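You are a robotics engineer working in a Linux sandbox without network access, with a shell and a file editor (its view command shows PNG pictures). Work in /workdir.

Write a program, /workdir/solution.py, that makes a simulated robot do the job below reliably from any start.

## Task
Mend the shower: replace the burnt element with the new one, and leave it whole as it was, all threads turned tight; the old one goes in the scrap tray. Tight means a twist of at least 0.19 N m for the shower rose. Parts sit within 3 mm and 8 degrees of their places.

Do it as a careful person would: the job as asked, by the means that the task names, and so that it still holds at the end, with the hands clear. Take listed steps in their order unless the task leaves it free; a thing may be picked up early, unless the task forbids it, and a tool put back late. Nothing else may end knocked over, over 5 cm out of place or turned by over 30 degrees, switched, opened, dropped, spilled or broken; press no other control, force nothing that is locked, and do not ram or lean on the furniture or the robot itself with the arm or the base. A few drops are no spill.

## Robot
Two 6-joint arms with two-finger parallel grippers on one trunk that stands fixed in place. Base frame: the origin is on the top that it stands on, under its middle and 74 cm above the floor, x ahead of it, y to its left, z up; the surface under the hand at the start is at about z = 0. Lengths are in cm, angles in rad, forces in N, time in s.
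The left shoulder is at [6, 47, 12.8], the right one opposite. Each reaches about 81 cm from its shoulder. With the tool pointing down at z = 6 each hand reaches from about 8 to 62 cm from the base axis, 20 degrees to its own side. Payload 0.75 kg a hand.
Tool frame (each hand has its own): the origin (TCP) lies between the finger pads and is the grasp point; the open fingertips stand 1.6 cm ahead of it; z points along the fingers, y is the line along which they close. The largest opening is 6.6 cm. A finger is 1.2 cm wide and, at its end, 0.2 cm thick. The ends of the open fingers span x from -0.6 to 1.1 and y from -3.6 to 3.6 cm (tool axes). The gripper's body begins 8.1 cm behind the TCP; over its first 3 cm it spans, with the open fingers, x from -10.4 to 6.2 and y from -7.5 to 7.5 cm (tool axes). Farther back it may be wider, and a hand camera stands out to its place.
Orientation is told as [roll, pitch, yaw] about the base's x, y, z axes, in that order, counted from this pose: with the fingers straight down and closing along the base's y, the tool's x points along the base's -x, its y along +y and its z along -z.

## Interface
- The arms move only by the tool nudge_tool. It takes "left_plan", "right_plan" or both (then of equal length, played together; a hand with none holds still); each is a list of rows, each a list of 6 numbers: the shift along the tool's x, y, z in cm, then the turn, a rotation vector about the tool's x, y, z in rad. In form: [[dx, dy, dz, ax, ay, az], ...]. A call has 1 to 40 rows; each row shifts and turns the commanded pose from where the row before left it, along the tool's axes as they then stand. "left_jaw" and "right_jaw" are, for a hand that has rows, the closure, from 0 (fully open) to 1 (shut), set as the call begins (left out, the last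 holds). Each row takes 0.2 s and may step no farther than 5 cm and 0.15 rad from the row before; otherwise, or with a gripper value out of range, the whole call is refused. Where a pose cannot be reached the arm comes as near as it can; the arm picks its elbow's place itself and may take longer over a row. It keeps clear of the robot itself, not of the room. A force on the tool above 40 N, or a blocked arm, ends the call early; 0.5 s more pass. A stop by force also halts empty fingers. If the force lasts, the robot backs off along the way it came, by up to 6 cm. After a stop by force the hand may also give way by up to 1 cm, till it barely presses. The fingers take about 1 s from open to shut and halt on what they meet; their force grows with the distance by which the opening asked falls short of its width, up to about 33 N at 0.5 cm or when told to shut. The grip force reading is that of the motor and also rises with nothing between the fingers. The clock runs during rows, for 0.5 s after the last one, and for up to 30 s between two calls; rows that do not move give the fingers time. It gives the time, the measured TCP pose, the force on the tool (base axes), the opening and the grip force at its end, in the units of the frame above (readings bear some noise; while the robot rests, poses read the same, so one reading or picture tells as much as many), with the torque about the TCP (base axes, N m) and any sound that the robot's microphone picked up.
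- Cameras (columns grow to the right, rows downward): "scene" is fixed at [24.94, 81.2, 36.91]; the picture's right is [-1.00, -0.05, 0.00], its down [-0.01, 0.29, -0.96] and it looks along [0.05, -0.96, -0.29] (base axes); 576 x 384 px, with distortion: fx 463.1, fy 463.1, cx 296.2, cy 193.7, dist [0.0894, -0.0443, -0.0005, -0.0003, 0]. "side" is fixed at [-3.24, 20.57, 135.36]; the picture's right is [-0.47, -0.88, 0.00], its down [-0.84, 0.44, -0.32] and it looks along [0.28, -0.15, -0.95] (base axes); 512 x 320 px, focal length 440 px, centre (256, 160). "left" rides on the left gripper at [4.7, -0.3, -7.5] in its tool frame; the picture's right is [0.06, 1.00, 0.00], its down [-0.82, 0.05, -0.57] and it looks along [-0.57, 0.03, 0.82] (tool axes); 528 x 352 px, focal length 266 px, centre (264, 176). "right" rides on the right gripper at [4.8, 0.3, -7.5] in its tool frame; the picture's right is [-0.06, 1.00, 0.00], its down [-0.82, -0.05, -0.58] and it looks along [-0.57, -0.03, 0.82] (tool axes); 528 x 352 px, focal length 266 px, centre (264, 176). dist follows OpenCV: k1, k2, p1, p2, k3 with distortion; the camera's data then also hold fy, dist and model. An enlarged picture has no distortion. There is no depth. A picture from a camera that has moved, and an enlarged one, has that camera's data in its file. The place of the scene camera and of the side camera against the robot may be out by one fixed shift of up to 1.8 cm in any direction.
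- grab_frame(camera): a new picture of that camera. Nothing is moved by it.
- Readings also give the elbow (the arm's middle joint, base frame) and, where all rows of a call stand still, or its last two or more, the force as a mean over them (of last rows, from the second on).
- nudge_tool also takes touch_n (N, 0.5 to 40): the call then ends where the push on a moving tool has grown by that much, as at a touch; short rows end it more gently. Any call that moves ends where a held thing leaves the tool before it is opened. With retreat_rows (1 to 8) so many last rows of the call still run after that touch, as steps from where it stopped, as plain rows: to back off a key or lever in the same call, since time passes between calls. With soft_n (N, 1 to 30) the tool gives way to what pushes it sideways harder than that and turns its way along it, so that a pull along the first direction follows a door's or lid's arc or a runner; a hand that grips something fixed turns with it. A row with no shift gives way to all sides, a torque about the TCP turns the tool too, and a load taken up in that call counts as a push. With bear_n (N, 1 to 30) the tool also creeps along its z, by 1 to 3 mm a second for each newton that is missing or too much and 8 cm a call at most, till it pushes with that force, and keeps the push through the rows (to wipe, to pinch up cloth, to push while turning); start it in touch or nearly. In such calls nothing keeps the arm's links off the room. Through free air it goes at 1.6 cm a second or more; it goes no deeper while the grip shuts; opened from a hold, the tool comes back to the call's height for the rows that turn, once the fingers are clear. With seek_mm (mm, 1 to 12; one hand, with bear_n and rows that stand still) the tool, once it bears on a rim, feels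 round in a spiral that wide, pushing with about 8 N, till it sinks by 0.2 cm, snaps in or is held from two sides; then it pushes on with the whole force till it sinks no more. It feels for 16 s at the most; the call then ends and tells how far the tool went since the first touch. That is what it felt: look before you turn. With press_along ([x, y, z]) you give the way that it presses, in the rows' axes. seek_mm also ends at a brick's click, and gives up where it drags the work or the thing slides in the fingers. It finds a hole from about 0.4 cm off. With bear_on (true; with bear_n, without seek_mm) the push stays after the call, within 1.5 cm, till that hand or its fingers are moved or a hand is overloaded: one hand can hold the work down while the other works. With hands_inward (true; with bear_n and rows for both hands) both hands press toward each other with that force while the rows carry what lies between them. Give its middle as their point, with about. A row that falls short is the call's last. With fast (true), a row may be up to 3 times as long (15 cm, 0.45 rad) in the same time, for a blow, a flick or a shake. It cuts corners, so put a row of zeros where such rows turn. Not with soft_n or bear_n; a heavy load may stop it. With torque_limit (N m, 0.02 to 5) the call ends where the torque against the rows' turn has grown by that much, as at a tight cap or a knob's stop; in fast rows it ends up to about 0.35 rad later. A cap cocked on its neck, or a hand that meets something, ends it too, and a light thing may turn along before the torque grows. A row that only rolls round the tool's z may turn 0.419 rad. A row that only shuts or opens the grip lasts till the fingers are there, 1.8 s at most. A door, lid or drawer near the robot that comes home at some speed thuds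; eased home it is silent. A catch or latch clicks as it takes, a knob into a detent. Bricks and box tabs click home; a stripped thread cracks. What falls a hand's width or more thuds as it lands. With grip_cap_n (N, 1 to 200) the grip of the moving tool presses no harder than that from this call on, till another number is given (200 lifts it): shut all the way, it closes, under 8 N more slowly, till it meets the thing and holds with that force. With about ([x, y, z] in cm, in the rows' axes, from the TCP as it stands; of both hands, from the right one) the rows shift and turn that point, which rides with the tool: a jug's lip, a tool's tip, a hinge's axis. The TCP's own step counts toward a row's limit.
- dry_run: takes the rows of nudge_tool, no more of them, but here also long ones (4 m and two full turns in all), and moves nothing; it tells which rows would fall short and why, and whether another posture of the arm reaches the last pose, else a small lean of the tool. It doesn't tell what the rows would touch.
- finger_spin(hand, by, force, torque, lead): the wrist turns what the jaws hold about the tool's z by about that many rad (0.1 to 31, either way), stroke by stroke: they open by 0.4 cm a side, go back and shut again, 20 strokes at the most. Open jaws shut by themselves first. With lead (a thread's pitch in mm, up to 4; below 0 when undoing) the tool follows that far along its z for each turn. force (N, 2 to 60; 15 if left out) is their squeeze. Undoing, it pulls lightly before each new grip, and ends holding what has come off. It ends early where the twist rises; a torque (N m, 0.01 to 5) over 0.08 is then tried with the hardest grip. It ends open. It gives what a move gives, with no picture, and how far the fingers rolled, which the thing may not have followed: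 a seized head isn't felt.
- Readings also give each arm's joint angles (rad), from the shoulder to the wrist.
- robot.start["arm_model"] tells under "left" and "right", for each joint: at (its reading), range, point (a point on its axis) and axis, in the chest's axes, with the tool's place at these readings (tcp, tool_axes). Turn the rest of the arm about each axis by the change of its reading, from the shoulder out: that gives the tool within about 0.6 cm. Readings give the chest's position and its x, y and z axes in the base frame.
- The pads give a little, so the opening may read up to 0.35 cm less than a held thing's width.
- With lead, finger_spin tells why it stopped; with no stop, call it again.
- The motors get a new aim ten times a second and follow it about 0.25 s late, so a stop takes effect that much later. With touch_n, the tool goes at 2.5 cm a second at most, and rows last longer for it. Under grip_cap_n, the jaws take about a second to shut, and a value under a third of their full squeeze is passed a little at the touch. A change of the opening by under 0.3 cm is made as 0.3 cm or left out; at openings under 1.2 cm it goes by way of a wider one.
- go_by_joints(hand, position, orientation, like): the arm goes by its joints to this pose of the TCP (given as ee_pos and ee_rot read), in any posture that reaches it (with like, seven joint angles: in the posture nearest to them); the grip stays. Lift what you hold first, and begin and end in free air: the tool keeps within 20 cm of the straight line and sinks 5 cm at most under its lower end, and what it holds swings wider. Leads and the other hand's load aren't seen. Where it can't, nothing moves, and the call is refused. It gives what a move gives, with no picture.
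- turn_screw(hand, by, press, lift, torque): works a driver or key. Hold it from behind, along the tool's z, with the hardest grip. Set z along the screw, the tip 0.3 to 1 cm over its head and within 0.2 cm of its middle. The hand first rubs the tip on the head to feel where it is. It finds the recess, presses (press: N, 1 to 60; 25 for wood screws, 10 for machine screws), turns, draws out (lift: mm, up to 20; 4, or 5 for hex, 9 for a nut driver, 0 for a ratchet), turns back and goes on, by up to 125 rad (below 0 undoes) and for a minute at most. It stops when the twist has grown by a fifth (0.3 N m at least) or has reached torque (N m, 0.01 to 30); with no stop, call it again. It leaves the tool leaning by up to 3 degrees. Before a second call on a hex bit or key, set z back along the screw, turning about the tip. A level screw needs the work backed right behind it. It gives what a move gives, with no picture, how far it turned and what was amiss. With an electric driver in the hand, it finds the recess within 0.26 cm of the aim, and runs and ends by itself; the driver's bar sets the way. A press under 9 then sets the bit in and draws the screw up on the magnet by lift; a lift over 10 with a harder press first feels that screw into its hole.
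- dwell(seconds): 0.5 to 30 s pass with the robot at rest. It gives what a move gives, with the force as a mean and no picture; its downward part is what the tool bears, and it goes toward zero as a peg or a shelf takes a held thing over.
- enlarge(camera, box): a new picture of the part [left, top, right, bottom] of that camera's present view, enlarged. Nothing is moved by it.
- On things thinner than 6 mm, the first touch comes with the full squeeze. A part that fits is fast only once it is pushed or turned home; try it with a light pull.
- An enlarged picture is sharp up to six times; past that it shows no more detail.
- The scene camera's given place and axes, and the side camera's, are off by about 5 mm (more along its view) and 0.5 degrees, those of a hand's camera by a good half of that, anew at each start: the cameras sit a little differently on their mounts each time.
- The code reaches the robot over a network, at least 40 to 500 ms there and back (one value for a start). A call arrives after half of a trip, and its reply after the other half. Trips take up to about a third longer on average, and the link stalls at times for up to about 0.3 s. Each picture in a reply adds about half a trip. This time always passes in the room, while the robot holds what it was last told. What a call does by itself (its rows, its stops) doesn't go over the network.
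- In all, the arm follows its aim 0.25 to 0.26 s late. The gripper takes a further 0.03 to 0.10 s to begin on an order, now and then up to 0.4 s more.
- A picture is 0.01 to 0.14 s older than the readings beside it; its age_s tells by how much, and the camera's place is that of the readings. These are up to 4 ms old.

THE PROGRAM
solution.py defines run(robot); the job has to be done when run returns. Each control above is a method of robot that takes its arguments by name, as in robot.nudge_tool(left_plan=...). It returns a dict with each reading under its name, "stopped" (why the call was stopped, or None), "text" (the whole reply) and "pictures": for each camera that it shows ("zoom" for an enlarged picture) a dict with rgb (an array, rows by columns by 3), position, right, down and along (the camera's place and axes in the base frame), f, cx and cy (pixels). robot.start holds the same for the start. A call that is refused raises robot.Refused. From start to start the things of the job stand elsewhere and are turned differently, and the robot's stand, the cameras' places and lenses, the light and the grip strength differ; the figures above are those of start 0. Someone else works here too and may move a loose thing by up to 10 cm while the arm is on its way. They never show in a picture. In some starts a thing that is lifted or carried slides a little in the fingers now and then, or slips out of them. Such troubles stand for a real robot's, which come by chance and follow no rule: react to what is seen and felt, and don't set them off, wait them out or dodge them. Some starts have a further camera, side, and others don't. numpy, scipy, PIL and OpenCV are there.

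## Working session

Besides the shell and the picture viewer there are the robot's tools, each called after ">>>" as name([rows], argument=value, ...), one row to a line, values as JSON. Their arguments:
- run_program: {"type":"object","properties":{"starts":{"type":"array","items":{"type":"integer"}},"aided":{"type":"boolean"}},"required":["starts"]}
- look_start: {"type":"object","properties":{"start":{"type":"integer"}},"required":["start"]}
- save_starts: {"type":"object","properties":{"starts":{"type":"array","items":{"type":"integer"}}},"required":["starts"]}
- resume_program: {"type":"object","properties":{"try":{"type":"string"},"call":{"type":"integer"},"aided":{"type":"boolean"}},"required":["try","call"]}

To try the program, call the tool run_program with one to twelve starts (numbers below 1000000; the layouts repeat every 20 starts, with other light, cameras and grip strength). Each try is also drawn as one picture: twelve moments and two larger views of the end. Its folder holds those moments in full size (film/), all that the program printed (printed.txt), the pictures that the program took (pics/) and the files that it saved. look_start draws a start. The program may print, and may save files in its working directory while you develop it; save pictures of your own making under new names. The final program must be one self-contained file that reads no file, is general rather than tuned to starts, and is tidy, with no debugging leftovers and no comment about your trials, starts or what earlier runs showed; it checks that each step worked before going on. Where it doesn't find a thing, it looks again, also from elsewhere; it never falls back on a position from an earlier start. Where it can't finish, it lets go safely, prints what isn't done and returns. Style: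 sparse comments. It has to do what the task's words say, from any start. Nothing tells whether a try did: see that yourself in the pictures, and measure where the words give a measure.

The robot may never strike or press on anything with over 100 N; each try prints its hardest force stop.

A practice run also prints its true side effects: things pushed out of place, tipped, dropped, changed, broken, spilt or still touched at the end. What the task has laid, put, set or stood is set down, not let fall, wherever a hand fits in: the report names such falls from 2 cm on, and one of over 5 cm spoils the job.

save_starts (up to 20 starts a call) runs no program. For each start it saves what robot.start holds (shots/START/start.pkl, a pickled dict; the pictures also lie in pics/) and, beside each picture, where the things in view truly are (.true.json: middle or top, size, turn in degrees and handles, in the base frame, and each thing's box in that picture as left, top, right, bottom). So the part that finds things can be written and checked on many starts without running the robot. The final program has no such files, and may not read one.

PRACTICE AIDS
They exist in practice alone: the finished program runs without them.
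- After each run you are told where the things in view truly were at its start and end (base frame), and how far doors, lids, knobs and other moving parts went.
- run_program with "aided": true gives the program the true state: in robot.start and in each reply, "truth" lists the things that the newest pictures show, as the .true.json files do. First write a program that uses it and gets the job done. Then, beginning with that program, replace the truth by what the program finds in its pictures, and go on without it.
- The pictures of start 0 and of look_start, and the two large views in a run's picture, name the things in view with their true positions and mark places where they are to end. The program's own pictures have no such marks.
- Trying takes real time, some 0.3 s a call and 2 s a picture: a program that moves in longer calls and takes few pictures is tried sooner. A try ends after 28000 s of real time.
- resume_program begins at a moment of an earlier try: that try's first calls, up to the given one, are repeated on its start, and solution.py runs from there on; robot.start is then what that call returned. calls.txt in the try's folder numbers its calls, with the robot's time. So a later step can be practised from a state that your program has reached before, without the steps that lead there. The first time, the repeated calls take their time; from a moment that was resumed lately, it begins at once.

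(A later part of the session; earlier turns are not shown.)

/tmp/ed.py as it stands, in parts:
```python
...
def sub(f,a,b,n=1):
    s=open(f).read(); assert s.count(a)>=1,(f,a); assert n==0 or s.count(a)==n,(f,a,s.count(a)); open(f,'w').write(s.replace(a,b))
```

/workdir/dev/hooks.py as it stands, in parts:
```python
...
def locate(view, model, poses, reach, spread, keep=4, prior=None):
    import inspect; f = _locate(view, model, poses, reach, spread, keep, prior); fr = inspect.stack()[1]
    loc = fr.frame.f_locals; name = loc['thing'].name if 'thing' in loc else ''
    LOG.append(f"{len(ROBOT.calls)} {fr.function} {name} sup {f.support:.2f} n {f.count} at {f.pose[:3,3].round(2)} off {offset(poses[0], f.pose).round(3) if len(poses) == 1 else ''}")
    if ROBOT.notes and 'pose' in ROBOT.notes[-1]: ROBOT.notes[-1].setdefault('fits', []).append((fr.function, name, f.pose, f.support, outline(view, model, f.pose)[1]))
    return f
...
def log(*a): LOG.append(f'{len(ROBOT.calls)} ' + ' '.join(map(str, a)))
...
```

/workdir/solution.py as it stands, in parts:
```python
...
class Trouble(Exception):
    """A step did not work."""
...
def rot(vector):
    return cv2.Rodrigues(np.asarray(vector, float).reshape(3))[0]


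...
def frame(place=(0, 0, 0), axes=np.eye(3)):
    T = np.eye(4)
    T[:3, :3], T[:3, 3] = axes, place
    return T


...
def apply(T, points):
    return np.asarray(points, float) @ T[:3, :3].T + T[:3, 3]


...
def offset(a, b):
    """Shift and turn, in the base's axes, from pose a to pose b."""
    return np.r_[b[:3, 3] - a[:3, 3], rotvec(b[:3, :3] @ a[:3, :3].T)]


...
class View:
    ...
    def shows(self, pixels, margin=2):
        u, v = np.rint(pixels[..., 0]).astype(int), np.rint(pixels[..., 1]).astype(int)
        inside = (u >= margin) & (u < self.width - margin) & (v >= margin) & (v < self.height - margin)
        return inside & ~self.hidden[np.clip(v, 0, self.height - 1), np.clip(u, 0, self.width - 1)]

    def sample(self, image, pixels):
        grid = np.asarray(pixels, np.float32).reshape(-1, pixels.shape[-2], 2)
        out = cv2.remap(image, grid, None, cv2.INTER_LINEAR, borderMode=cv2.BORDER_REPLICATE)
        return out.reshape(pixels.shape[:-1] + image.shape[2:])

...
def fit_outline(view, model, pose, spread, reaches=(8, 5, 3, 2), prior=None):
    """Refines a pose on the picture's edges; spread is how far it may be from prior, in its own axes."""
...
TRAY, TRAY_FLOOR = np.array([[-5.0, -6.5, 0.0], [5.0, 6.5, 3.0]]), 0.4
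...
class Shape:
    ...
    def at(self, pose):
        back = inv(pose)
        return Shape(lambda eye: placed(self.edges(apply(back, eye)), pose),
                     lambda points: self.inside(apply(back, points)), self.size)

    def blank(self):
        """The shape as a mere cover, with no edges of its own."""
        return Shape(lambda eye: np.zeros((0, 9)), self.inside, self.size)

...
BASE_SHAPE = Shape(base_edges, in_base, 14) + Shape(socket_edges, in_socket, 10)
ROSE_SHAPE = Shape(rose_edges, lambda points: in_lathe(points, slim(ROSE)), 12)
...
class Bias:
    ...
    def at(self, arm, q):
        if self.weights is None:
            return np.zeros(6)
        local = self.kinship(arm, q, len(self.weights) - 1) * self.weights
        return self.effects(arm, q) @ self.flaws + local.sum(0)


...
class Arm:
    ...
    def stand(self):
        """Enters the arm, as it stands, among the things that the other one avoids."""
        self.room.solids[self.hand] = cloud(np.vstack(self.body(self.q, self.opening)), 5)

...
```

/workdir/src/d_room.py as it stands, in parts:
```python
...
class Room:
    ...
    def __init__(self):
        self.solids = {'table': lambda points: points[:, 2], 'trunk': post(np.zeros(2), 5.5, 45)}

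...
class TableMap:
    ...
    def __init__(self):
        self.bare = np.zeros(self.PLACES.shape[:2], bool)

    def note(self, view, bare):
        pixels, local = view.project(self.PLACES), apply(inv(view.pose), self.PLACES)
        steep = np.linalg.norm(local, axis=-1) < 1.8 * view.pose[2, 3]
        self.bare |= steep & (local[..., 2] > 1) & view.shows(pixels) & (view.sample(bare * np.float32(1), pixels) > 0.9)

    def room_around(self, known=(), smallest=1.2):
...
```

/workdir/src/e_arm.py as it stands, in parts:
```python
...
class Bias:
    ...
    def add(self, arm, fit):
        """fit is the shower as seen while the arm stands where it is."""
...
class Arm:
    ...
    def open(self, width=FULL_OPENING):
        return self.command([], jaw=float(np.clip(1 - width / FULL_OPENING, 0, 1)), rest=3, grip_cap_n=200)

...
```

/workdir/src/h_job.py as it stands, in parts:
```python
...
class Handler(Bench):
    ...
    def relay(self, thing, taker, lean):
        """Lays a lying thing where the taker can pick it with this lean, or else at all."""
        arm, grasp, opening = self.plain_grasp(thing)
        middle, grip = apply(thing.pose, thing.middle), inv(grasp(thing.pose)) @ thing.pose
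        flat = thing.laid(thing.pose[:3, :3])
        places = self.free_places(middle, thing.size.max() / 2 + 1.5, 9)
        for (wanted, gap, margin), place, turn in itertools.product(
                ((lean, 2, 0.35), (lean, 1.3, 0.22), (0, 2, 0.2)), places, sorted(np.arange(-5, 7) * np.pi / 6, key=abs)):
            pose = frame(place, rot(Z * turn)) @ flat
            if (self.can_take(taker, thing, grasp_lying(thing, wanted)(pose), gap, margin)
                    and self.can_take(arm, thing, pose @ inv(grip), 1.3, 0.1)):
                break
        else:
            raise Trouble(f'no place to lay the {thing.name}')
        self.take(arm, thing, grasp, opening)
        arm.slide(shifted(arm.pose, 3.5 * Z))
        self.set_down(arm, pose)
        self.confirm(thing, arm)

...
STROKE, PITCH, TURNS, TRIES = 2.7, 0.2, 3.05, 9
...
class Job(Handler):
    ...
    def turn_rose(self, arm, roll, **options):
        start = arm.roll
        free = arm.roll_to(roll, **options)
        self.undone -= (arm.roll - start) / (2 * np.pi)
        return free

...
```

```bash
cd /workdir; sed -n 331,570p src/h_job.py; cat dev/logwrap.py dev/hooks.py dev/x6.py dev/x8.py dev/x9.py
```

```text
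        self.see_shower(arm)
        arm.slide(above)
        self.see_shower(arm)
        for _ in range(8):
            self.grip_rose(arm, STROKE)
            self.turn_rose(arm, -STROKE)
            if self.undone > TURNS and self.pull(arm, 4):
                break
            arm.ease()
            self.loosen(arm)
        else:
            raise Trouble('the rose does not come off')
        self.seated.remove(rose)
        self.undone = TURNS
        arm.slide(self.rose_over(arm, 3))
        arm.roll_to(0)
        self.check_grip(arm)
        arm.slide(self.over_cup(arm))
        self.park(arm)

    def cup_grasp(self):
        return grasp_upright(self.cup.hold, self.right.facing(self.shower[:3, 3]), CUP_LEAN)

    def take_cup_off(self):
        self.take(self.right, self.cup, self.cup_grasp())
        self.pull_out(self.right, ELEMENT_TOP - FLOOR + 1.5)
        self.park(self.right)

    def in_tray(self, thing):
        place = apply(inv(self.tray.pose) @ thing.pose, thing.middle)
        return bool(in_box(place, TRAY[0] + [1, 1, -1], TRAY[1] - [1, 1, 0]))

    def over_tray(self, arm):
        """The tool's pose that lays the held element on the tray's floor, as flat as the hand allows."""
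        thing, place = arm.held, self.tray.pose[:3, 3]
        body = apply(thing.grip, lattice((-0.6, -1.3, -PIN_LENGTH), (0.6, 1.3, CORE[-1][1]), 9))
        lowest, middle = np.vstack([body, hand_points(3.3)[len(HOUSING):]]), apply(thing.grip, thing.middle)
        turns = [tool_axes(arm.facing(place) + swing, lean)
                 for swing in (0, 0.5, -0.5, 1, -1, 1.6, -1.6) for lean in (-0.45, -0.3, 0, 0.3)]
        poses = [frame([*(place - axes @ middle)[:2], TRAY_FLOOR + 0.1 - (lowest @ axes[2]).min()], axes) for axes in turns]
        for pose in sorted(poses, key=lambda pose: round(apply(pose, middle)[2], 1)):
            if all(arm.reaches(shifted(pose, z * Z), 1, 0.1, but=['table', 'unseen', self.tray.name]) for z in (0, 8)):
                return pose
        raise Trouble('the scrap tray is out of reach')

    def check_tray(self, arm):
        if not self.inspect(self.tray, self.tray.last_seen, 2, [arm]):
            self.find(self.tray)

    def scrap_burnt(self):
        arm, burnt = self.left, self.burnt
        if self.tray.pose is None:
            self.find(self.tray)
        if burnt in self.seated:
            middle = apply(self.shower, 9 * Z)
            if self.visit(arm, middle, 20, arm.facing(middle), 1.1):
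                self.see_shower(arm)
            self.take(arm, burnt, grasp_upright(burnt.hold + 0.5, arm.facing(middle), PULL_LEAN), 4.2)
            self.pull_out(arm, 3.5)
        elif not self.in_tray(burnt):
            self.pick_lying(arm, burnt, 0.3)
        if arm.held:
            self.check_tray(arm)
            self.check_grip(arm)
            pose = self.over_tray(arm)
            self.use(arm).travel(shifted(pose, 8 * Z))
            arm.slide(pose, 1.5)
            self.let_go(arm, 1.5)
            self.check_tray(arm)
        burnt.done = self.in_tray(burnt)
        if not burnt.done:
            raise Lost(burnt)

    def fit_new(self):
        arm, new = self.right, self.new
        ahead = level(arm.facing(self.shower[:3, 3]))
        if new in self.seated:
            azimuth = heading(self.shower[:3, 0] * (self.shower[:3, 0] @ ahead))
            self.take(arm, new, grasp_upright(new.hold, azimuth, np.pi / 2 - PICK_LEAN), 3.4)
            self.pull_out(arm, 3.5)
        else:
            if new.pose is None:
                self.find(new)
            self.pick_lying(arm, new, PICK_LEAN)
        seats = [self.shower @ new.seat @ frame(axes=rot(Z * turn)) for turn in (0, np.pi)]
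        seat = max(seats, key=lambda seat: self.holding_at(arm, seat)[:3, 2] @ ahead)
        self.fit(arm, seat, (3.5, 1.8), PIN_LENGTH, 0.075)

    def stand_up(self, thing):
        if not thing.upright:
            self.pick_lying(self.right, thing, PICK_LEAN)
            self.park(self.right)

    def put_cup_back(self):
        arm, cup = self.right, self.cup
        self.stand_up(cup)
        self.take(arm, cup, self.cup_grasp())
        self.lift(arm, 3)
        self.fit(arm, self.shower @ cup.seat, (ELEMENT_TOP - FLOOR + 1.5, 4, 2.3), PEDESTAL_TOP - FLOOR, 0.1)

    def start_thread(self, arm):
        """Lowers the held rose over the cup onto the thread."""
        arm.travel(self.over_cup(arm))
        self.check_grip(arm)
        arm.sound = None
        arm.slide(self.rose_over(arm, 3))
        self.check_grip(arm)
        self.see_shower(arm)
        arm.roll_to(-STROKE)
        arm.settle(self.rose_over(arm, 3), 0.15, 3)
        arm.slide(self.rose_over(arm, 1.5))
        self.check_grip(arm)
        arm.settle(self.rose_over(arm, 1.5), 0.11, 6)
        arm.slide(self.rose_over(arm, 0.7), 0.4)
        arm.push(-5 * Z)
        self.seated.append(self.rose)
        self.undone = TURNS

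    def tighten(self, arm):
        """Turns on in small steps till the rose comes to its stop; tells whether it is tight."""
        for _ in range(45):
            arm.command([arm.aim + np.eye(6)[5] * 0.012 * arm.chain.roll_sense], rest=3)
            if arm.torque[2] > HOME:
                break
        return arm.torque[2] > TIGHT

    def put_rose_back(self):
        arm, rose = self.right, self.rose
        self.stand_up(rose)
        self.take(arm, rose, grasp_upright(rose.hold, arm.facing(rose.pose[:3, 3]), 0))
        self.lift(arm, 3)
        self.start_thread(arm)
        while all(self.turn_rose(arm, roll, pace=0.6, torque_limit=0.2) and arm.torque[2] < 0.25 for roll in (0, STROKE)):
            arm.ease()
            self.loosen(arm)
            if self.undone < -2:
                self.undone = TURNS
                raise Trouble('the thread of the rose does not take')
            self.grip_rose(arm, -STROKE)
        cocked = self.undone > 0.6
        tight = not cocked and self.tighten(arm)
        self.let_go(arm)
        self.undone = max(self.undone, 0)
        self.record_shower()
        self.cup.done = arm.sound != 'pop'
        rose.done = tight and self.cup.done and self.rose_sits(arm)
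        if not rose.done:
            raise Trouble('the rose is not tight on its seat')

    def rose_sits(self, arm):
        """Whether a picture shows the rose down on the shower's body."""
        middle = apply(self.shower, 8 * Z)
        for swing in (0, 0.5, -0.5):
            if self.visit(arm, middle, 24, arm.facing(middle) + swing, 1.0):
                view = arm.look()
                self.see_shower(arm, view)
                base = fit_outline(view, BASE_SHAPE + ROSE_SHAPE.blank().at(self.rose.seat), self.shower, [0.1] * 3 + [0.005] * 3)
                rose = locate(view, ROSE_SHAPE, [base.pose @ self.rose.seat], 1, [0.1, 0.1, 0.5, 0.05, 0.05, 0.001])
                off = offset(base.pose @ self.rose.seat, rose.pose)
                print('rose off', off, base.support, rose.support)
                if rose.support > 0.6 and abs(off[2]) < 0.3 and length(off[3:5]) < 0.08:
                    return True
        return False

    def next_step(self):
        """What is to do next, as the things stand: a description and the method."""
        for part, step in ((self.rose, self.take_rose_off), (self.cup, self.take_cup_off)):
            if part in self.seated and not part.done:
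                return step
        steps = ((self.burnt, self.scrap_burnt), (self.new, self.fit_new),
                 (self.cup, self.put_cup_back), (self.rose, self.put_rose_back))
        return next((step for part, step in steps if not part.done), None)

    def free_hands(self):
        for arm in (self.left, self.right):
            if arm.held in self.seated:
                self.let_go(arm, 1.5)
                self.record_shower()
            elif arm.held:
                load = apply(arm.pose @ arm.held.grip, arm.held.points)
                top = max([NECK_TOP] + [part.seat[2, 3] + part.high[2] for part in self.seated])
                if self.over_shower(load.mean(0), 3):
                    arm.slide(shifted(arm.pose, max(top + 2 - load[:, 2].min(), 0) * Z))
                self.park(arm)
            elif arm.opening < FULL_OPENING - 0.3:
                self.let_go(arm, 0)

    def regain(self, thing):
        """Finds a lost thing; one that stands in the shower counts as seated, though not fast."""
        if thing in self.seated:
            self.seated.remove(thing)
        self.find(thing)
        if thing.upright and self.over_shower(thing.pose[:3, 3], -2):
            self.seated.append(thing)

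    def mend(self):
        lost = None
        for troubles_left in range(TRIES, -1, -1):
            try:
                self.free_hands()
                if lost:
                    self.regain(lost)
                    lost = None
                while self.next_step():
                    self.next_step()()
                return self.rest(self.right)
            except Trouble as trouble:
                print('trouble:', trouble, len(self.right.robot.calls))
                lost = getattr(trouble, 'thing', lost)
                if not troubles_left:
                    raise

    def give_up(self):
        """Sets down what the hands hold, if need be right where they are, and sends them home."""
        ignoring = contextlib.suppress(Trouble, self.right.robot.Refused)
        with ignoring:
            self.free_hands()
        for arm in sorted((self.left, self.right), key=lambda arm: arm is not self.busy):
            with ignoring:
                if arm.held:
                    arm.slide(shifted(arm.pose, -arm.pose[2, 3] * Z))
                    self.let_go(arm, 1.5)
                self.rest(arm)


def run(robot):
    job = Job(robot)
    try:
        job.survey()
        job.mend()
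    except (Trouble, robot.Refused) as trouble:
        job.give_up()
        missing = [part.name for part in (job.burnt, job.new, job.cup, job.rose) if not part.done]
        print(f'Stopped: {trouble}. Not put where it belongs: {", ".join(missing) or "nothing"}.')
    else:
        print('The new element is in, the shower is closed and tight, and the burnt element is in the scrap tray.')


# ---- dev only
import pickle, time as _time
np.set_printoptions(precision=3, suppress=True, linewidth=200)
class Logged:
    def __init__(s, robot):
        s._r = robot; s.start = robot.start; s.Refused = robot.Refused; s.calls = []; s.notes = []
    def __getattr__(s, name):
        def call(**kw):
            r = getattr(s._r, name)(**kw); s.calls.append((name, kw, {k: v for k, v in r.items() if k != 'text' or 'pictures' not in r or not r['pictures']})); return r
        return call
    def note(s, **kw): s.notes.append(dict(kw, n=len(s.calls)))
    def save(s): pickle.dump(dict(start=s.start, calls=s.calls, notes=s.notes), open('log.pkl', 'wb'))
def resumed(robot, run, n):
    import glob
    L = pickle.load(open(sorted(glob.glob(f'/workdir/runs/{run}*/log.pkl'), key=len)[0], 'rb')); robot.start = L['start']; robot.calls = L['calls'][:n]
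    bias, room = Bias(), Room(); arms = []
    for h in ('left', 'right'):
        a = Arm(robot, h, bias, room); C = a.read
        for name, kw, r in L['calls'][:n]:
            if h + '_ee_pos' in r and name != 'grab_frame' and name != 'enlarge':
                a.take(r)
                for row in kw.get(h + '_plan', []): C = C @ twist(np.array(row))
                if r['stopped'] and h + '_plan' in kw: C = a.read
        a.aim = a.chain.refine(C, a.q); a.heard.clear(); arms.append(a)
    return arms
def st(a,tag): print(tag,a.pose[:3,3],'tilt',a.pose[:2,2],'q6 %.2f'%a.q[5],'lag',np.round(1000*(a.aim-a.q)).astype(int),'F',np.round(a.force).astype(int),'Tz',a.torque[2],'w',a.opening,(a.stopped or '')[:90],a.heard or ''); a.heard.clear()
def run(robot):
    robot=Logged(robot)
    try: explore(robot)
    finally: robot.save()
_look = Arm.look
def look(self, points=None, border=12):
    v = _look(self, points, border)
    import inspect; tag = inspect.stack()[1].function
    self.robot.note(tag=tag, pose=v.pose, tool=self.pose, opening=float(self.opening), S=self.bias.shower, hand=self.hand,
                    held=self.held and (self.held.name, self.held.grip)); return v
Arm.look = look
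_locate = locate
def locate(view, model, poses, reach, spread, keep=4, prior=None):
    import inspect; f = _locate(view, model, poses, reach, spread, keep, prior); fr = inspect.stack()[1]
    loc = fr.frame.f_locals; name = loc['thing'].name if 'thing' in loc else ''
    LOG.append(f"{len(ROBOT.calls)} {fr.function} {name} sup {f.support:.2f} n {f.count} at {f.pose[:3,3].round(2)} off {offset(poses[0], f.pose).round(3) if len(poses) == 1 else ''}")
    if ROBOT.notes and 'pose' in ROBOT.notes[-1]: ROBOT.notes[-1].setdefault('fits', []).append((fr.function, name, f.pose, f.support, outline(view, model, f.pose)[1]))
    return f
LOG = []
def log(*a): LOG.append(f'{len(ROBOT.calls)} ' + ' '.join(map(str, a)))
def run(robot):
    global ROBOT
    ROBOT = robot = Logged(robot); t0 = _time.time()
    try: explore(robot)
    finally:
        robot.save(); open('trace.txt', 'w').write('\n'.join(LOG) + '\n'); print('real %.0f s' % (_time.time() - t0))
def _wrap(cls, name):
    f = getattr(cls, name)
    def g(self, *a, **k):
        if name not in ('check_grip', 'measure') and self.bias.shower is not None and not any('snap' in x and x['n'] == len(ROBOT.calls) for x in ROBOT.notes[-4:]): ROBOT.note(snap=snapshot(self), step=name)
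        log('>', name, *[getattr(x, 'name', None) or getattr(x, 'hand', '') for x in a]); r = f(self, *a, **k)
        if r is not None and name in ('measure', 'force', 'check_grip', 'pull', 'inspect'): log('<', name, np.round(np.asarray(r, float), 3), (untwist(a[0].held.grip).round(3) if name == 'check_grip' else ''))
        return r
    setattr(cls, name, g)
for _n in dir(Job):
    if _n in ('take', 'let_go', 'set_down', 'park', 'force', 'pull_out', 'measure', 'enter', 'push_home', 'relay', 'lay_in_tray', 'find', 'sweep', 'inspect', 'grip_rose', 'check_grip', 'regain', 'free_hands', 'fit', 'pull', 'pick_lying', 'tip_flat', 'start_thread', 'check_tray', 'stand_up', 'rose_sits') or _n.startswith(('take_', 'put_', 'scrap_', 'fit_')): _wrap(Job, _n)
_take = Arm.take
def take(self, reply):
    _take(self, reply)
    if self.stopped or reply.get('heard'): log('!!', self.hand, (self.stopped or '')[:110], reply.get('heard') or '', self.force, self.opening)
Arm.take = take

# snapshots: state at each wrapped step, for resume_program
def snapshot(J):
    arms = {a.hand: {k: (v.name if isinstance(v, Thing) else v) for k, v in a.__dict__.items() if k not in ('robot', 'bias', 'room', 'chain', 'reply')} for a in (J.left, J.right)}
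    plain = {k: v for k, v in J.__dict__.items() if isinstance(v, (float, int, bool, np.ndarray)) or k == 'blobs'}
    return pickle.dumps(dict(arms=arms, shower=J.bias.shower, sight=[(s[0].hand,) + tuple(s[1:]) for s in J.bias.sightings], plain=plain,
                things={t.name: (t.pose, t.grip, t.last_seen, t.done) for t in J.things}, seated=[t.name for t in J.seated], busy=J.busy and J.busy.hand, bare=np.packbits(J.table.bare)))
def restored(robot, run, n):
    import glob
    L = pickle.load(open(sorted(glob.glob(f'/workdir/runs/{run}*/log.pkl'), key=len)[0], 'rb')); robot.start = L['start']; robot.calls = L['calls'][:n]
    robot.notes = [x for x in L['notes'] if x['n'] <= n]
    S = pickle.loads([x for x in L['notes'] if x['n'] == n and 'snap' in x][0]['snap']); J = Job(robot); T = {t.name: t for t in J.things}
    for a in (J.left, J.right):
        a.__dict__.update(S['arms'][a.hand]); a.held = T.get(a.held); a.sound = getattr(a, 'sound', None)
    J.__dict__.update(S['plain']); J.bias.shower = S['shower']; J.bias.sightings = [(getattr(J, s[0]),) + s[1:] for s in S['sight']]; J.bias.update()
    J.blobs = [c for b in J.blobs for c in ([b] if len(b) == 3 else [(k, *b) for k in T])]
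    J.seated = [T[k] for k in S['seated']]; J.busy = S['busy'] and getattr(J, S['busy'])
    J.table.bare = np.unpackbits(S['bare'])[:J.table.bare.size].reshape(J.table.bare.shape) > 0
    for k, v in S['things'].items():
        J.record(T[k], v[0]); T[k].grip = v[1]
        if len(v) > 2: T[k].last_seen, T[k].done = v[2:]
    J.record_shower(); J.record_clutter()
    for a in (J.left, J.right):
        if a is not J.busy: a.stand()
    return J
def explore(robot):
    J=Job(robot)
    try: J.survey(); J.mend()
    except Trouble as t:
        print('GAVE UP', len(robot.calls), t); robot.note(snap=snapshot(J), step='trouble')
def explore(robot):
    J=restored(robot,RUN,N)
    try: J.mend()
    except Trouble as t:
        print('GAVE UP', len(robot.calls), t); robot.note(snap=snapshot(J), step='trouble')
# test harness: lets the held thing go once, part of the way through a carry
import fcntl, inspect
SCENES = [('rose', 0, 0.5), ('cup', 0, 0.5), ('burnt element', 0, 0.4), ('new element', 1, 0.5), ('cup', 1, 0.5), ('rose', 1, 0.5),
          ('rose', 0, 0.05), ('cup', 0, 0.05), ('burnt element', 0, 0.03), ('new element', 1, 0.97), ('cup', 1, 0.85), ('new element', 1, 0.75)]
def inject(J, scene):
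    name, back, share = scene; orig = Arm.command; state = dict(armed=True)
    def command(self, aims, *a, **k):
        names = [f.function for f in inspect.stack()[1:8]]
        if state['armed'] and self.held and self.held.name == name and 'travel' in names and 'relay' not in names and (J.burnt.done == bool(back)):
            state['armed'] = False; path = [self.aim] + aims
            fine = np.vstack([np.linspace(u, v, 20) for u, v in zip(path, path[1:])]); P = np.array([self.chain.forward(q)[:3, 3] for q in fine])
            s = np.r_[0, np.cumsum(np.linalg.norm(np.diff(P[:, :2], axis=0), axis=1))]; i = int(np.searchsorted(s, share * s[-1]))
            orig(self, path[1:i // 20 + 1] + [fine[i]])
            print('DROP', scene, 'at call', len(ROBOT.calls), apply(self.pose @ self.held.grip, self.held.middle).round(1))
            for jaw in (0.0, 1.0): r = ROBOT.nudge_tool(**{self.hand + '_plan': [[0.0] * 6] * 6, self.hand + '_jaw': jaw})
            orig(self, [])
        return orig(self, aims, *a, **k)
    Arm.command = command
def explore(robot):
    with open('/tmp/inject_n', 'a+') as f:
        fcntl.flock(f, fcntl.LOCK_EX); f.seek(0); n = len(f.read()); f.write('x')
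    J = Job(robot); inject(J, SCENES[n % len(SCENES)]); print('scene', n, SCENES[n % len(SCENES)])
    try: J.survey(); J.mend()
    except Trouble as t:
        print('GAVE UP', len(robot.calls), t); robot.note(snap=snapshot(J), step='trouble'); J.give_up()
TRIES = 3
```

```bash
cd /workdir; cat /tmp/ed.py; awk 'length>120 {print FILENAME": "FNR": "length}' src/*.py; cat src/*.py > /tmp/all.py; python - <<'E'
import ast,re,collections
s=open('/tmp/all.py').read(); t=ast.parse(s)
names=set()
for n in ast.walk(t):
    if isinstance(n,(ast.FunctionDef,ast.ClassDef)): names.add(n.name)
for n in t.body:
    if isinstance(n,ast.Assign):
        for x in ast.walk(n):
            if isinstance(x,ast.Name) and isinstance(x.ctx,ast.Store): names.add(x.id)
for n in sorted(names):
    if len(re.findall(r'\b'+n+r'\b',s))<2: print('unused',n)
E
python -m pyflakes /tmp/all.py 2>&1 | head; ls runs | tail -30
```

```text
import re
def sub(f,a,b,n=1):
    s=open(f).read(); assert s.count(a)>=1,(f,a); assert n==0 or s.count(a)==n,(f,a,s.count(a)); open(f,'w').write(s.replace(a,b))
src/d_room.py: 63: 121
src/h_job.py: 163: 122
src/h_job.py: 370: 124
src/h_job.py: 463: 122
src/h_job.py: 487: 130
unused __add__
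unused __call__
unused run
python3.13: No module named pyflakes
033_start207
033_start208
033_start209
033_start210
033_start35
034_start208
035_start211
035_start212
035_start213
035_start214
035_start215
035_start216
035_start217
035_start218
035_start219
035_start221
035_start228
035_start229
036_start300
036_start301
036_start302
036_start303
036_start304
036_start305
036_start306
036_start307
036_start310
036_start311
036_start312
036_start313
```

```bash
cd /workdir; cat > /tmp/e1.py <<'E'
import sys; sys.path.insert(0,'/tmp')
from ed import sub
h='src/h_job.py'
sub(h,"""                print('trouble:', trouble, len(self.right.robot.calls))
""","")
sub(h,"""                print('rose off', off, base.support, rose.support)
""","")
sub(h,"""        for (wanted, gap, margin), place, turn in itertools.product(
                ((lean, 2, 0.35), (lean, 1.3, 0.22), (0, 2, 0.2)), places, sorted(np.arange(-5, 7) * np.pi / 6, key=abs)):
""","""        demands, turns = ((lean, 2, 0.35), (lean, 1.3, 0.22), (0, 2, 0.2)), sorted(range(-5, 7), key=abs)
        for (wanted, gap, margin), place, turn in itertools.product(demands, places, turns):
""")
sub(h,"pose = frame(place, rot(Z * turn)) @ flat","pose = frame(place, rot(Z * turn * np.pi / 6)) @ flat")
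sub(h,"""        poses = [frame([*(place - axes @ middle)[:2], TRAY_FLOOR + 0.1 - (lowest @ axes[2]).min()], axes) for axes in turns]
""","""        poses = [frame([*(place - axes @ middle)[:2], TRAY_FLOOR + 0.1 - (lowest @ axes[2]).min()], axes)
                 for axes in turns]
""")
sub(h,"""        while all(self.turn_rose(arm, roll, pace=0.6, torque_limit=0.2) and arm.torque[2] < 0.25 for roll in (0, STROKE)):
""","""        while all(self.turns_freely(arm, roll) for roll in (0, STROKE)):
""")
sub(h,"""    def tighten(self, arm):""","""    def turns_freely(self, arm, roll):
        return self.turn_rose(arm, roll, pace=0.6, torque_limit=0.2) and arm.torque[2] < 0.25

    def tighten(self, arm):""")
sub(h,"""        middle = apply(self.shower, 8 * Z)
        for swing in (0, 0.5, -0.5):
""","""        middle, seat = apply(self.shower, 8 * Z), self.rose.seat
        for swing in (0, 0.5, -0.5):
""")
sub(h,"""                base = fit_outline(view, BASE_SHAPE + ROSE_SHAPE.blank().at(self.rose.seat), self.shower, [0.1] * 3 + [0.005] * 3)
                rose = locate(view, ROSE_SHAPE, [base.pose @ self.rose.seat], 1, [0.1, 0.1, 0.5, 0.05, 0.05, 0.001])
                off = offset(base.pose @ self.rose.seat, rose.pose)
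""","""                base = fit_outline(view, BASE_SHAPE + ROSE_SHAPE.blank().at(seat), self.shower, [0.1] * 3 + [0.005] * 3)
                rose = locate(view, ROSE_SHAPE, [base.pose @ seat], 1, [0.1, 0.1, 0.5, 0.05, 0.05, 0.001])
                off = offset(base.pose @ seat, rose.pose)
""")
sub(h,'"""What is to do next, as the things stand: a description and the method."""','"""The step that is due, as the things stand."""')
sub('src/d_room.py',"""        self.bare |= steep & (local[..., 2] > 1) & view.shows(pixels) & (view.sample(bare * np.float32(1), pixels) > 0.9)
""","""        shown = (local[..., 2] > 1) & view.shows(pixels)
        self.bare |= steep & shown & (view.sample(bare * np.float32(1), pixels) > 0.9)
""")
E
python /tmp/e1.py; cat >> dev/hooks.py <<'E'
_tinit = Trouble.__init__
def _trouble(self, *a):
    Exception.__init__(self, *a); print('trouble:', self, len(ROBOT.calls)); log('TROUBLE', self)
Trouble.__init__ = _trouble
E
awk 'length>120 {print FILENAME": "FNR": "length}' src/*.py; cat src/*.py > solution.py; python -m py_compile solution.py; cp solution.py keep/final_a.py; cat dev/lib.py; cat dev/show.py; cat /tmp/blob.py
```

```text
import glob, pickle, sys, os
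src=''.join(open(f).read() for f in sorted(glob.glob('/workdir/src/*.py')))
exec(compile(src,'<src>','exec'))
np.set_printoptions(precision=3, suppress=True, linewidth=200)
def load(run): return pickle.load(open(sorted(glob.glob(f'/workdir/runs/{run}*/log.pkl'),key=len)[0],'rb'))
def readpose(r,h): return frame(r[h+'_ee_pos'], Rotation.from_euler('xyz', r[h+'_ee_rot']).as_matrix()@TOOL_DOWN)
def draw(view, model=None, pose=None, img=None, color=(255,0,255), k=1):
    if img is None:
        img=view.rgb.copy(); img[view.hidden]=img[view.hidden]//2+np.uint8([0,0,90])
        if k!=1: img=cv2.resize(img,None,fx=k,fy=k,interpolation=cv2.INTER_CUBIC)
    if model is not None:
        e,px,n,s=outline(view,model,pose)
        for p in px[view.shows(px)]: cv2.circle(img,(int(round((p[0]+.5)*k-.5)),int(round((p[1]+.5)*k-.5))),1 if k>1 else 0,color,-1); 
        if k==1:
            for p in px[view.shows(px)]: img[int(round(p[1])):int(round(p[1]))+2,int(round(p[0])):int(round(p[0]))+2]=color
    return img
def sheet(ims, out='/workdir/pics/m.png', cols=3, w=None):
    if w: ims=[cv2.resize(i,(w,int(w*2/3)),interpolation=cv2.INTER_AREA) for i in ims]
    h,w=max(i.shape[0] for i in ims),max(i.shape[1] for i in ims); rows=(len(ims)+cols-1)//cols
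    W=np.zeros((rows*h,cols*w,3),np.uint8)
    for k,i in enumerate(ims): W[k//cols*h:k//cols*h+i.shape[0],k%cols*w:k%cols*w+i.shape[1]]=i
    cv2.imwrite(out,W[...,::-1])
def label(img,t): 
    img=np.ascontiguousarray(img); cv2.putText(img,str(t),(4,16),0,0.5,(0,0,0),3); cv2.putText(img,str(t),(4,16),0,0.5,(255,255,0),1); return img
def mounts(L):
    out={}
    for s in L['shots']:
        if s['tag']=='finger' and s['box'] is not None and s['r'][s['cam']+'_grip_width']>6:
            h=s['cam']; v=View(s['pic']); v.pose=inv(readpose(s['r'],h))@v.pose; m=fingers_model(s['r'][h+'_grip_width'])
            p=search_outline(v,m,[np.eye(4)],0.9)[0]; f=fit_outline(v,m,p,[.4,.4,.4,.005,.005,.005],(20,12,8,5,3,2),prior=np.eye(4))
            out[h]=(v.pose,inv(f.pose)@v.pose,f.support)
    return out
def bundle(V, poses, maker, d, free, reaches, spread=(1,1,1,.08,.08,.08), sig=0.5):
    d=dict(d); d0=dict(d); poses=list(poses); pri=list(poses); spread=np.array(spread,float)
    for reach in reaches:
        data=[]
        for v,p in zip(V,poses):
            eye=apply(inv(p),v.pose[:3,3]); full=maker(d)(eye,False); e,f,n,w=match_edges(v,maker(d),p,reach)
            data.append((eye,cKDTree(full[:,:6]).query(e[:,:6])[1],f,n,w,len(full)))
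        for it in range(3):
            H=np.eye(len(free))/sig**2; g=np.array([d[k]-d0[k] for k in free])/sig**2; keep=[]; allm=[]
            for v,p,p0,(eye,idx,f,n,w,N) in zip(V,poses,pri,data):
                def miss(pts,x=np.zeros(6)): return ((v.project(apply(p@twist(x),pts))-f)*n).sum(1)
                def pts(dd):
                    E=maker(dd)(eye,False); return E[idx,:3] if len(E)==N else None
                P=pts(d)
                if P is None: keep.append(None); continue
                m=miss(P); Jp=np.array([miss(P,s)-m for s in np.eye(6)*1e-4]).T*1e4
                Jd=np.array([(lambda Q: miss(Q)-m if Q is not None else 0*m)(pts({**d,k:d[k]+1e-4})) for k in free]).T*1e4
                W=w/(1+(m/(.35*reach))**2)**2; allm.append(m[w>.4])
                A=Jp.T@(Jp*W[:,None])+np.diag(spread**-2); B=Jp.T@(Jd*W[:,None]); a=Jp.T@(W*m)+untwist(inv(p0)@p)/spread**2
                H+=Jd.T@(Jd*W[:,None])-B.T@np.linalg.solve(A,B); g+=Jd.T@(W*m)-B.T@np.linalg.solve(A,a); keep.append((A,B,a))
            dx=-np.linalg.solve(H,g)
            for k,x in zip(free,dx): d[k]+=x
            poses=[p if k is None else p@twist(-np.linalg.solve(k[0],k[2]+k[1]@dx)) for p,k in zip(poses,keep)]
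    print({k:round(float(d[k]),3) for k in free},'med',np.median(abs(np.concatenate(allm))))
    return d,poses
def noted_views(L,*tags):
    V=[]
    for n in L['notes']:
        if n.get('tag') in tags:
            name,kw,r=L['calls'][n['n']-1]; pic=list(r['pictures'].values())[0]
            v=View(pic,n['pose']); hide_fingers(v,n['tool'],n.get('opening',6.59)); v.n=n; V.append(v)
    return V
def offline(run,n):
    """The Job as it was at snapshot n, with no robot behind it."""
    G=globals()
    if 'restored' not in G: exec(open('/workdir/dev/logwrap.py').read()+open('/workdir/dev/hooks.py').read(),G)
    class R: start=None; Refused=Exception
    G['ROBOT']=r=G['Logged'](R()); return G['restored'](r,run,n)
exec(open('/workdir/dev/lib.py').read())
# show.py RUN a b [cols w] : pictures between calls a and b with fits drawn
run=sys.argv[1]; a,b=int(sys.argv[2]),int(sys.argv[3]); L=pickle.load(open(f'/workdir/runs/{run}/log.pkl','rb')); ims=[]
for n in L['notes']:
    if a<=n['n']<=b and 'pose' in n and (len(sys.argv)<7 or n['tag'] in sys.argv[6:]):
        im=list(L['calls'][n['n']-1][2]['pictures'].values())[0]['rgb'].copy(); t=f"{n['n']} {n['hand'][0]} {n['tag']}"
        fits=n.get('fits',[])[-3:]
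        for (fn,name,pose,sup,px),col in zip(fits,[(255,0,255),(0,255,255),(255,255,0)]):
            t+=f' {sup:.2f}'
            for p in px: 
                u,v=np.rint(np.clip(p,-999,999)).astype(int)
                if 0<=u<im.shape[1] and 0<=v<im.shape[0]: im[v:v+2,u:u+2]=col
        ims.append(label(im,t))
sheet(ims,cols=int(sys.argv[4]) if len(sys.argv)>4 else 3,w=int(sys.argv[5]) if len(sys.argv)>5 else None)
exec(open('/workdir/dev/lib.py').read())
import json
def rescan(run,upto):
    L=load(run); n0=[x['n'] for x in L['notes'] if x.get('step')=='free_hands'][0]; J=offline(run,n0); J.table=TableMap(); J.blobs=[]
    for v in noted_views(L,'scan'):
        if upto[0]<=v.n['n']<=(upto[1] or n0):
            arm=getattr(J,v.n['hand']); v.table_tint=arm.table_tint; arm.look=lambda v=v:v; J.scan(arm)
    J.record_clutter(); J.sweep=lambda s:None; return J
if __name__=='__main__':
  ims=[]
  for d in sorted(glob.glob('/workdir/runs/033_*')):
    rn=d.split('/')[3]; J=rescan(rn,(0,0)); k=int(rn.split('start')[1])%20
    tr={t['name']:t for f in glob.glob(f'/workdir/shots/{k}/pics/*.true.json') for t in json.load(open(f))['things']}
    for th in (J.new,J.tray):
        P=[p for p,r in list(J.likely_places(th))[:-7]]; true=np.array(tr[th.name]['centre'])
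        print(rn,th.name,len(P)//2,[round(length((p-true)[:2]),1) for p in P[:4]])
    pl=TableMap.PLACES.reshape(-1,3)+Z; im=np.stack([J.table.bare*120,(J.room.solids['leaflet'](pl)<0.01).reshape(160,250)*120,J.table.bare*120],-1).astype(np.uint8)
    c=tr['shower leaflet']; T=frame(c['centre'],rot(Z*np.radians(c['yaw']))); cs=apply(T,[[-21,-9.65,0],[21,-9.65,0],[21,9.65,0],[-21,9.65,0]])
    im=np.ascontiguousarray(im); cv2.polylines(im,[((cs[:,:2]-TableMap.BOUNDS[0,:2])/0.4)[:,::-1].astype(np.int32)],True,(255,255,255)); ims.append(label(cv2.resize(im[::-1,::-1],None,fx=1.5,fy=1.5),rn[4:]))
  sheet(ims,cols=3)
```

>>> run_program(starts=[400,401,402,403,404,405])

```text
start 400: the program ran to its end; ended at 748 s after 444 calls; force stops 0; side effects: none; picture: runs/037_start400/film.png
truly, at the start (base frame, cm): new element middle [22.0, -1.0, 1.0], turned 143.0 degrees; shower rose middle [36.5, -10.0, 11.1], turned -90.0 degrees; shower scrap top [36.5, 23.0, 0.4], turned -90.0 degrees; slotted block middle [35.0, 7.0, 0.8], turned -90.0 degrees; scrap tray middle [36.5, 23.0, 1.5], turned -90.0 degrees; shower leaflet middle [62.1, -23.1, 13.3], turned -100.0 degrees
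truly, at the end (base frame, cm): new element middle [36.5, -10.0, 10.5], turned 86.0 degrees; heating cup middle [36.5, -10.0, 10.7], turned -94.0 degrees; shower rose middle [36.5, -10.0, 11.1], turned 88.0 degrees; burnt element middle [37.2, 23.8, 1.4], turned -131.0 degrees; shower scrap top [36.5, 23.0, 0.4], turned -90.0 degrees; scrap tray middle [36.5, 23.0, 1.5], turned -90.0 degrees; slotted block middle [35.0, 7.0, 0.8], turned -90.0 degrees; shower leaflet middle [62.1, -23.1, 13.3], turned -100.0 degrees
The new element is in, the shower is closed and tight, and the burnt element is in the scrap tray.

start 401: the program ran to its end; ended at 666 s after 424 calls; force stops 0; side effects: none; picture: runs/037_start401/film.png
truly, at the start (base frame, cm): new element middle [33.7, 2.2, 1.0], turned -113.0 degrees; shower rose middle [26.5, -10.0, 11.1], turned -90.0 degrees; shower scrap top [26.5, 23.0, 0.4], turned -90.0 degrees; slotted block middle [25.0, 7.0, 0.8], turned -90.0 degrees; scrap tray middle [26.5, 23.0, 1.5], turned -90.0 degrees; shower leaflet middle [53.6, -1.3, 13.3], turned -81.0 degrees
truly, at the end (base frame, cm): new element middle [26.5, -10.0, 10.5], turned 91.0 degrees; shower rose middle [26.5, -10.0, 11.1], turned -23.0 degrees; burnt element middle [26.4, 24.8, 1.6], turned 138.0 degrees; shower scrap top [26.5, 23.0, 0.4], turned -90.0 degrees; scrap tray middle [26.5, 23.0, 1.5], turned -90.0 degrees; slotted block middle [25.0, 7.0, 0.8], turned -90.0 degrees
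The new element is in, the shower is closed and tight, and the burnt element is in the scrap tray.

start 402: the program ran to its end; ended at 641 s after 412 calls; force stops 0; side effects: none; picture: runs/037_start402/film.png
truly, at the start (base frame, cm): new element middle [21.1, -10.2, 1.0], turned 51.0 degrees; shower rose middle [36.5, -15.0, 11.1], turned -90.0 degrees; shower scrap top [36.5, 18.0, 0.4], turned -90.0 degrees; slotted block middle [35.0, 2.0, 0.8], turned -90.0 degrees; scrap tray middle [36.5, 18.0, 1.5], turned -90.0 degrees; shower leaflet middle [65.7, -21.7, 13.3], turned -88.0 degrees
truly, at the end (base frame, cm): new element middle [36.5, -15.0, 10.5], turned 91.0 degrees; shower rose middle [36.5, -15.0, 11.1], turned -73.0 degrees; burnt element middle [36.9, 18.7, 1.4], turned -138.0 degrees; shower scrap top [36.5, 18.0, 0.4], turned -90.0 degrees; scrap tray middle [36.5, 18.0, 1.5], turned -90.0 degrees; slotted block middle [35.0, 2.0, 0.8], turned -90.0 degrees
The new element is in, the shower is closed and tight, and the burnt element is in the scrap tray.

start 403: the program ran to its end; ended at 766 s after 408 calls; force stops 0; side effects: none; picture: runs/037_start403/film.png
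truly, at the start (base frame, cm): new element middle [19.6, 2.2, 1.0], turned -38.0 degrees; shower rose middle [36.5, -5.0, 11.1], turned -90.0 degrees; shower scrap top [36.5, 28.0, 0.4], turned -90.0 degrees; slotted block middle [35.0, 12.0, 0.8], turned -90.0 degrees; scrap tray middle [36.5, 28.0, 1.5], turned -90.0 degrees; shower leaflet middle [64.4, 1.3, 13.3], turned -99.0 degrees
truly, at the end (base frame, cm): new element middle [36.5, -5.0, 10.5], turned 90.0 degrees; shower rose middle [36.5, -5.0, 11.1], turned 78.0 degrees; burnt element middle [37.1, 28.5, 1.4], turned -123.0 degrees; shower scrap top [36.5, 28.0, 0.4], turned -90.0 degrees; scrap tray middle [36.5, 28.0, 1.5], turned -90.0 degrees; slotted block middle [35.0, 12.0, 0.8], turned -90.0 degrees
The new element is in, the shower is closed and tight, and the burnt element is in the scrap tray.

start 404: the program ran to its end; ended at 665 s after 428 calls; force stops 0; side effects: none; picture: runs/037_start404/film.png
truly, at the start (base frame, cm): new element middle [29.3, -6.2, 1.0], turned 88.0 degrees; shower rose middle [36.5, -15.0, 11.1], turned -90.0 degrees; shower scrap top [36.5, 18.0, 0.4], turned -90.0 degrees; slotted block middle [35.0, 2.0, 0.8], turned -90.0 degrees; scrap tray middle [36.5, 18.0, 1.5], turned -90.0 degrees; shower leaflet middle [63.3, -10.7, 13.3], turned -95.0 degrees
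truly, at the end (base frame, cm): new element middle [36.5, -15.0, 10.5], turned 90.0 degrees; shower rose middle [36.5, -15.0, 11.1], turned 91.0 degrees; burnt element middle [37.0, 18.4, 1.4], turned -131.0 degrees; shower scrap top [36.5, 18.0, 0.4], turned -90.0 degrees; scrap tray middle [36.5, 18.0, 1.5], turned -90.0 degrees; slotted block middle [35.0, 2.0, 0.8], turned -90.0 degrees
The new element is in, the shower is closed and tight, and the burnt element is in the scrap tray.

start 405: the program ran to its end; ended at 731 s after 411 calls; force stops 0; side effects: none; picture: runs/037_start405/film.png
truly, at the start (base frame, cm): new element middle [37.8, 3.8, 1.0], turned 161.0 degrees; shower rose middle [26.5, -15.0, 11.1], turned -90.0 degrees; shower scrap top [26.5, 18.0, 0.4], turned -90.0 degrees; slotted block middle [25.0, 2.0, 0.8], turned -90.0 degrees; scrap tray middle [26.5, 18.0, 1.5], turned -90.0 degrees; shower leaflet middle [55.6, -11.2, 13.3], turned -86.0 degrees
truly, at the end (base frame, cm): new element middle [26.5, -15.0, 10.5], turned 89.0 degrees; shower rose middle [26.5, -15.0, 11.1], turned 97.0 degrees; burnt element middle [26.7, 17.6, 1.6], turned 125.0 degrees; shower scrap top [26.5, 18.0, 0.4], turned -90.0 degrees; scrap tray middle [26.5, 18.0, 1.5], turned -90.0 degrees; slotted block middle [25.0, 2.0, 0.8], turned -90.0 degrees; shower leaflet middle [55.6, -11.2, 13.3], turned -86.0 degrees
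The new element is in, the shower is closed and tight, and the burnt element is in the scrap tray.
```

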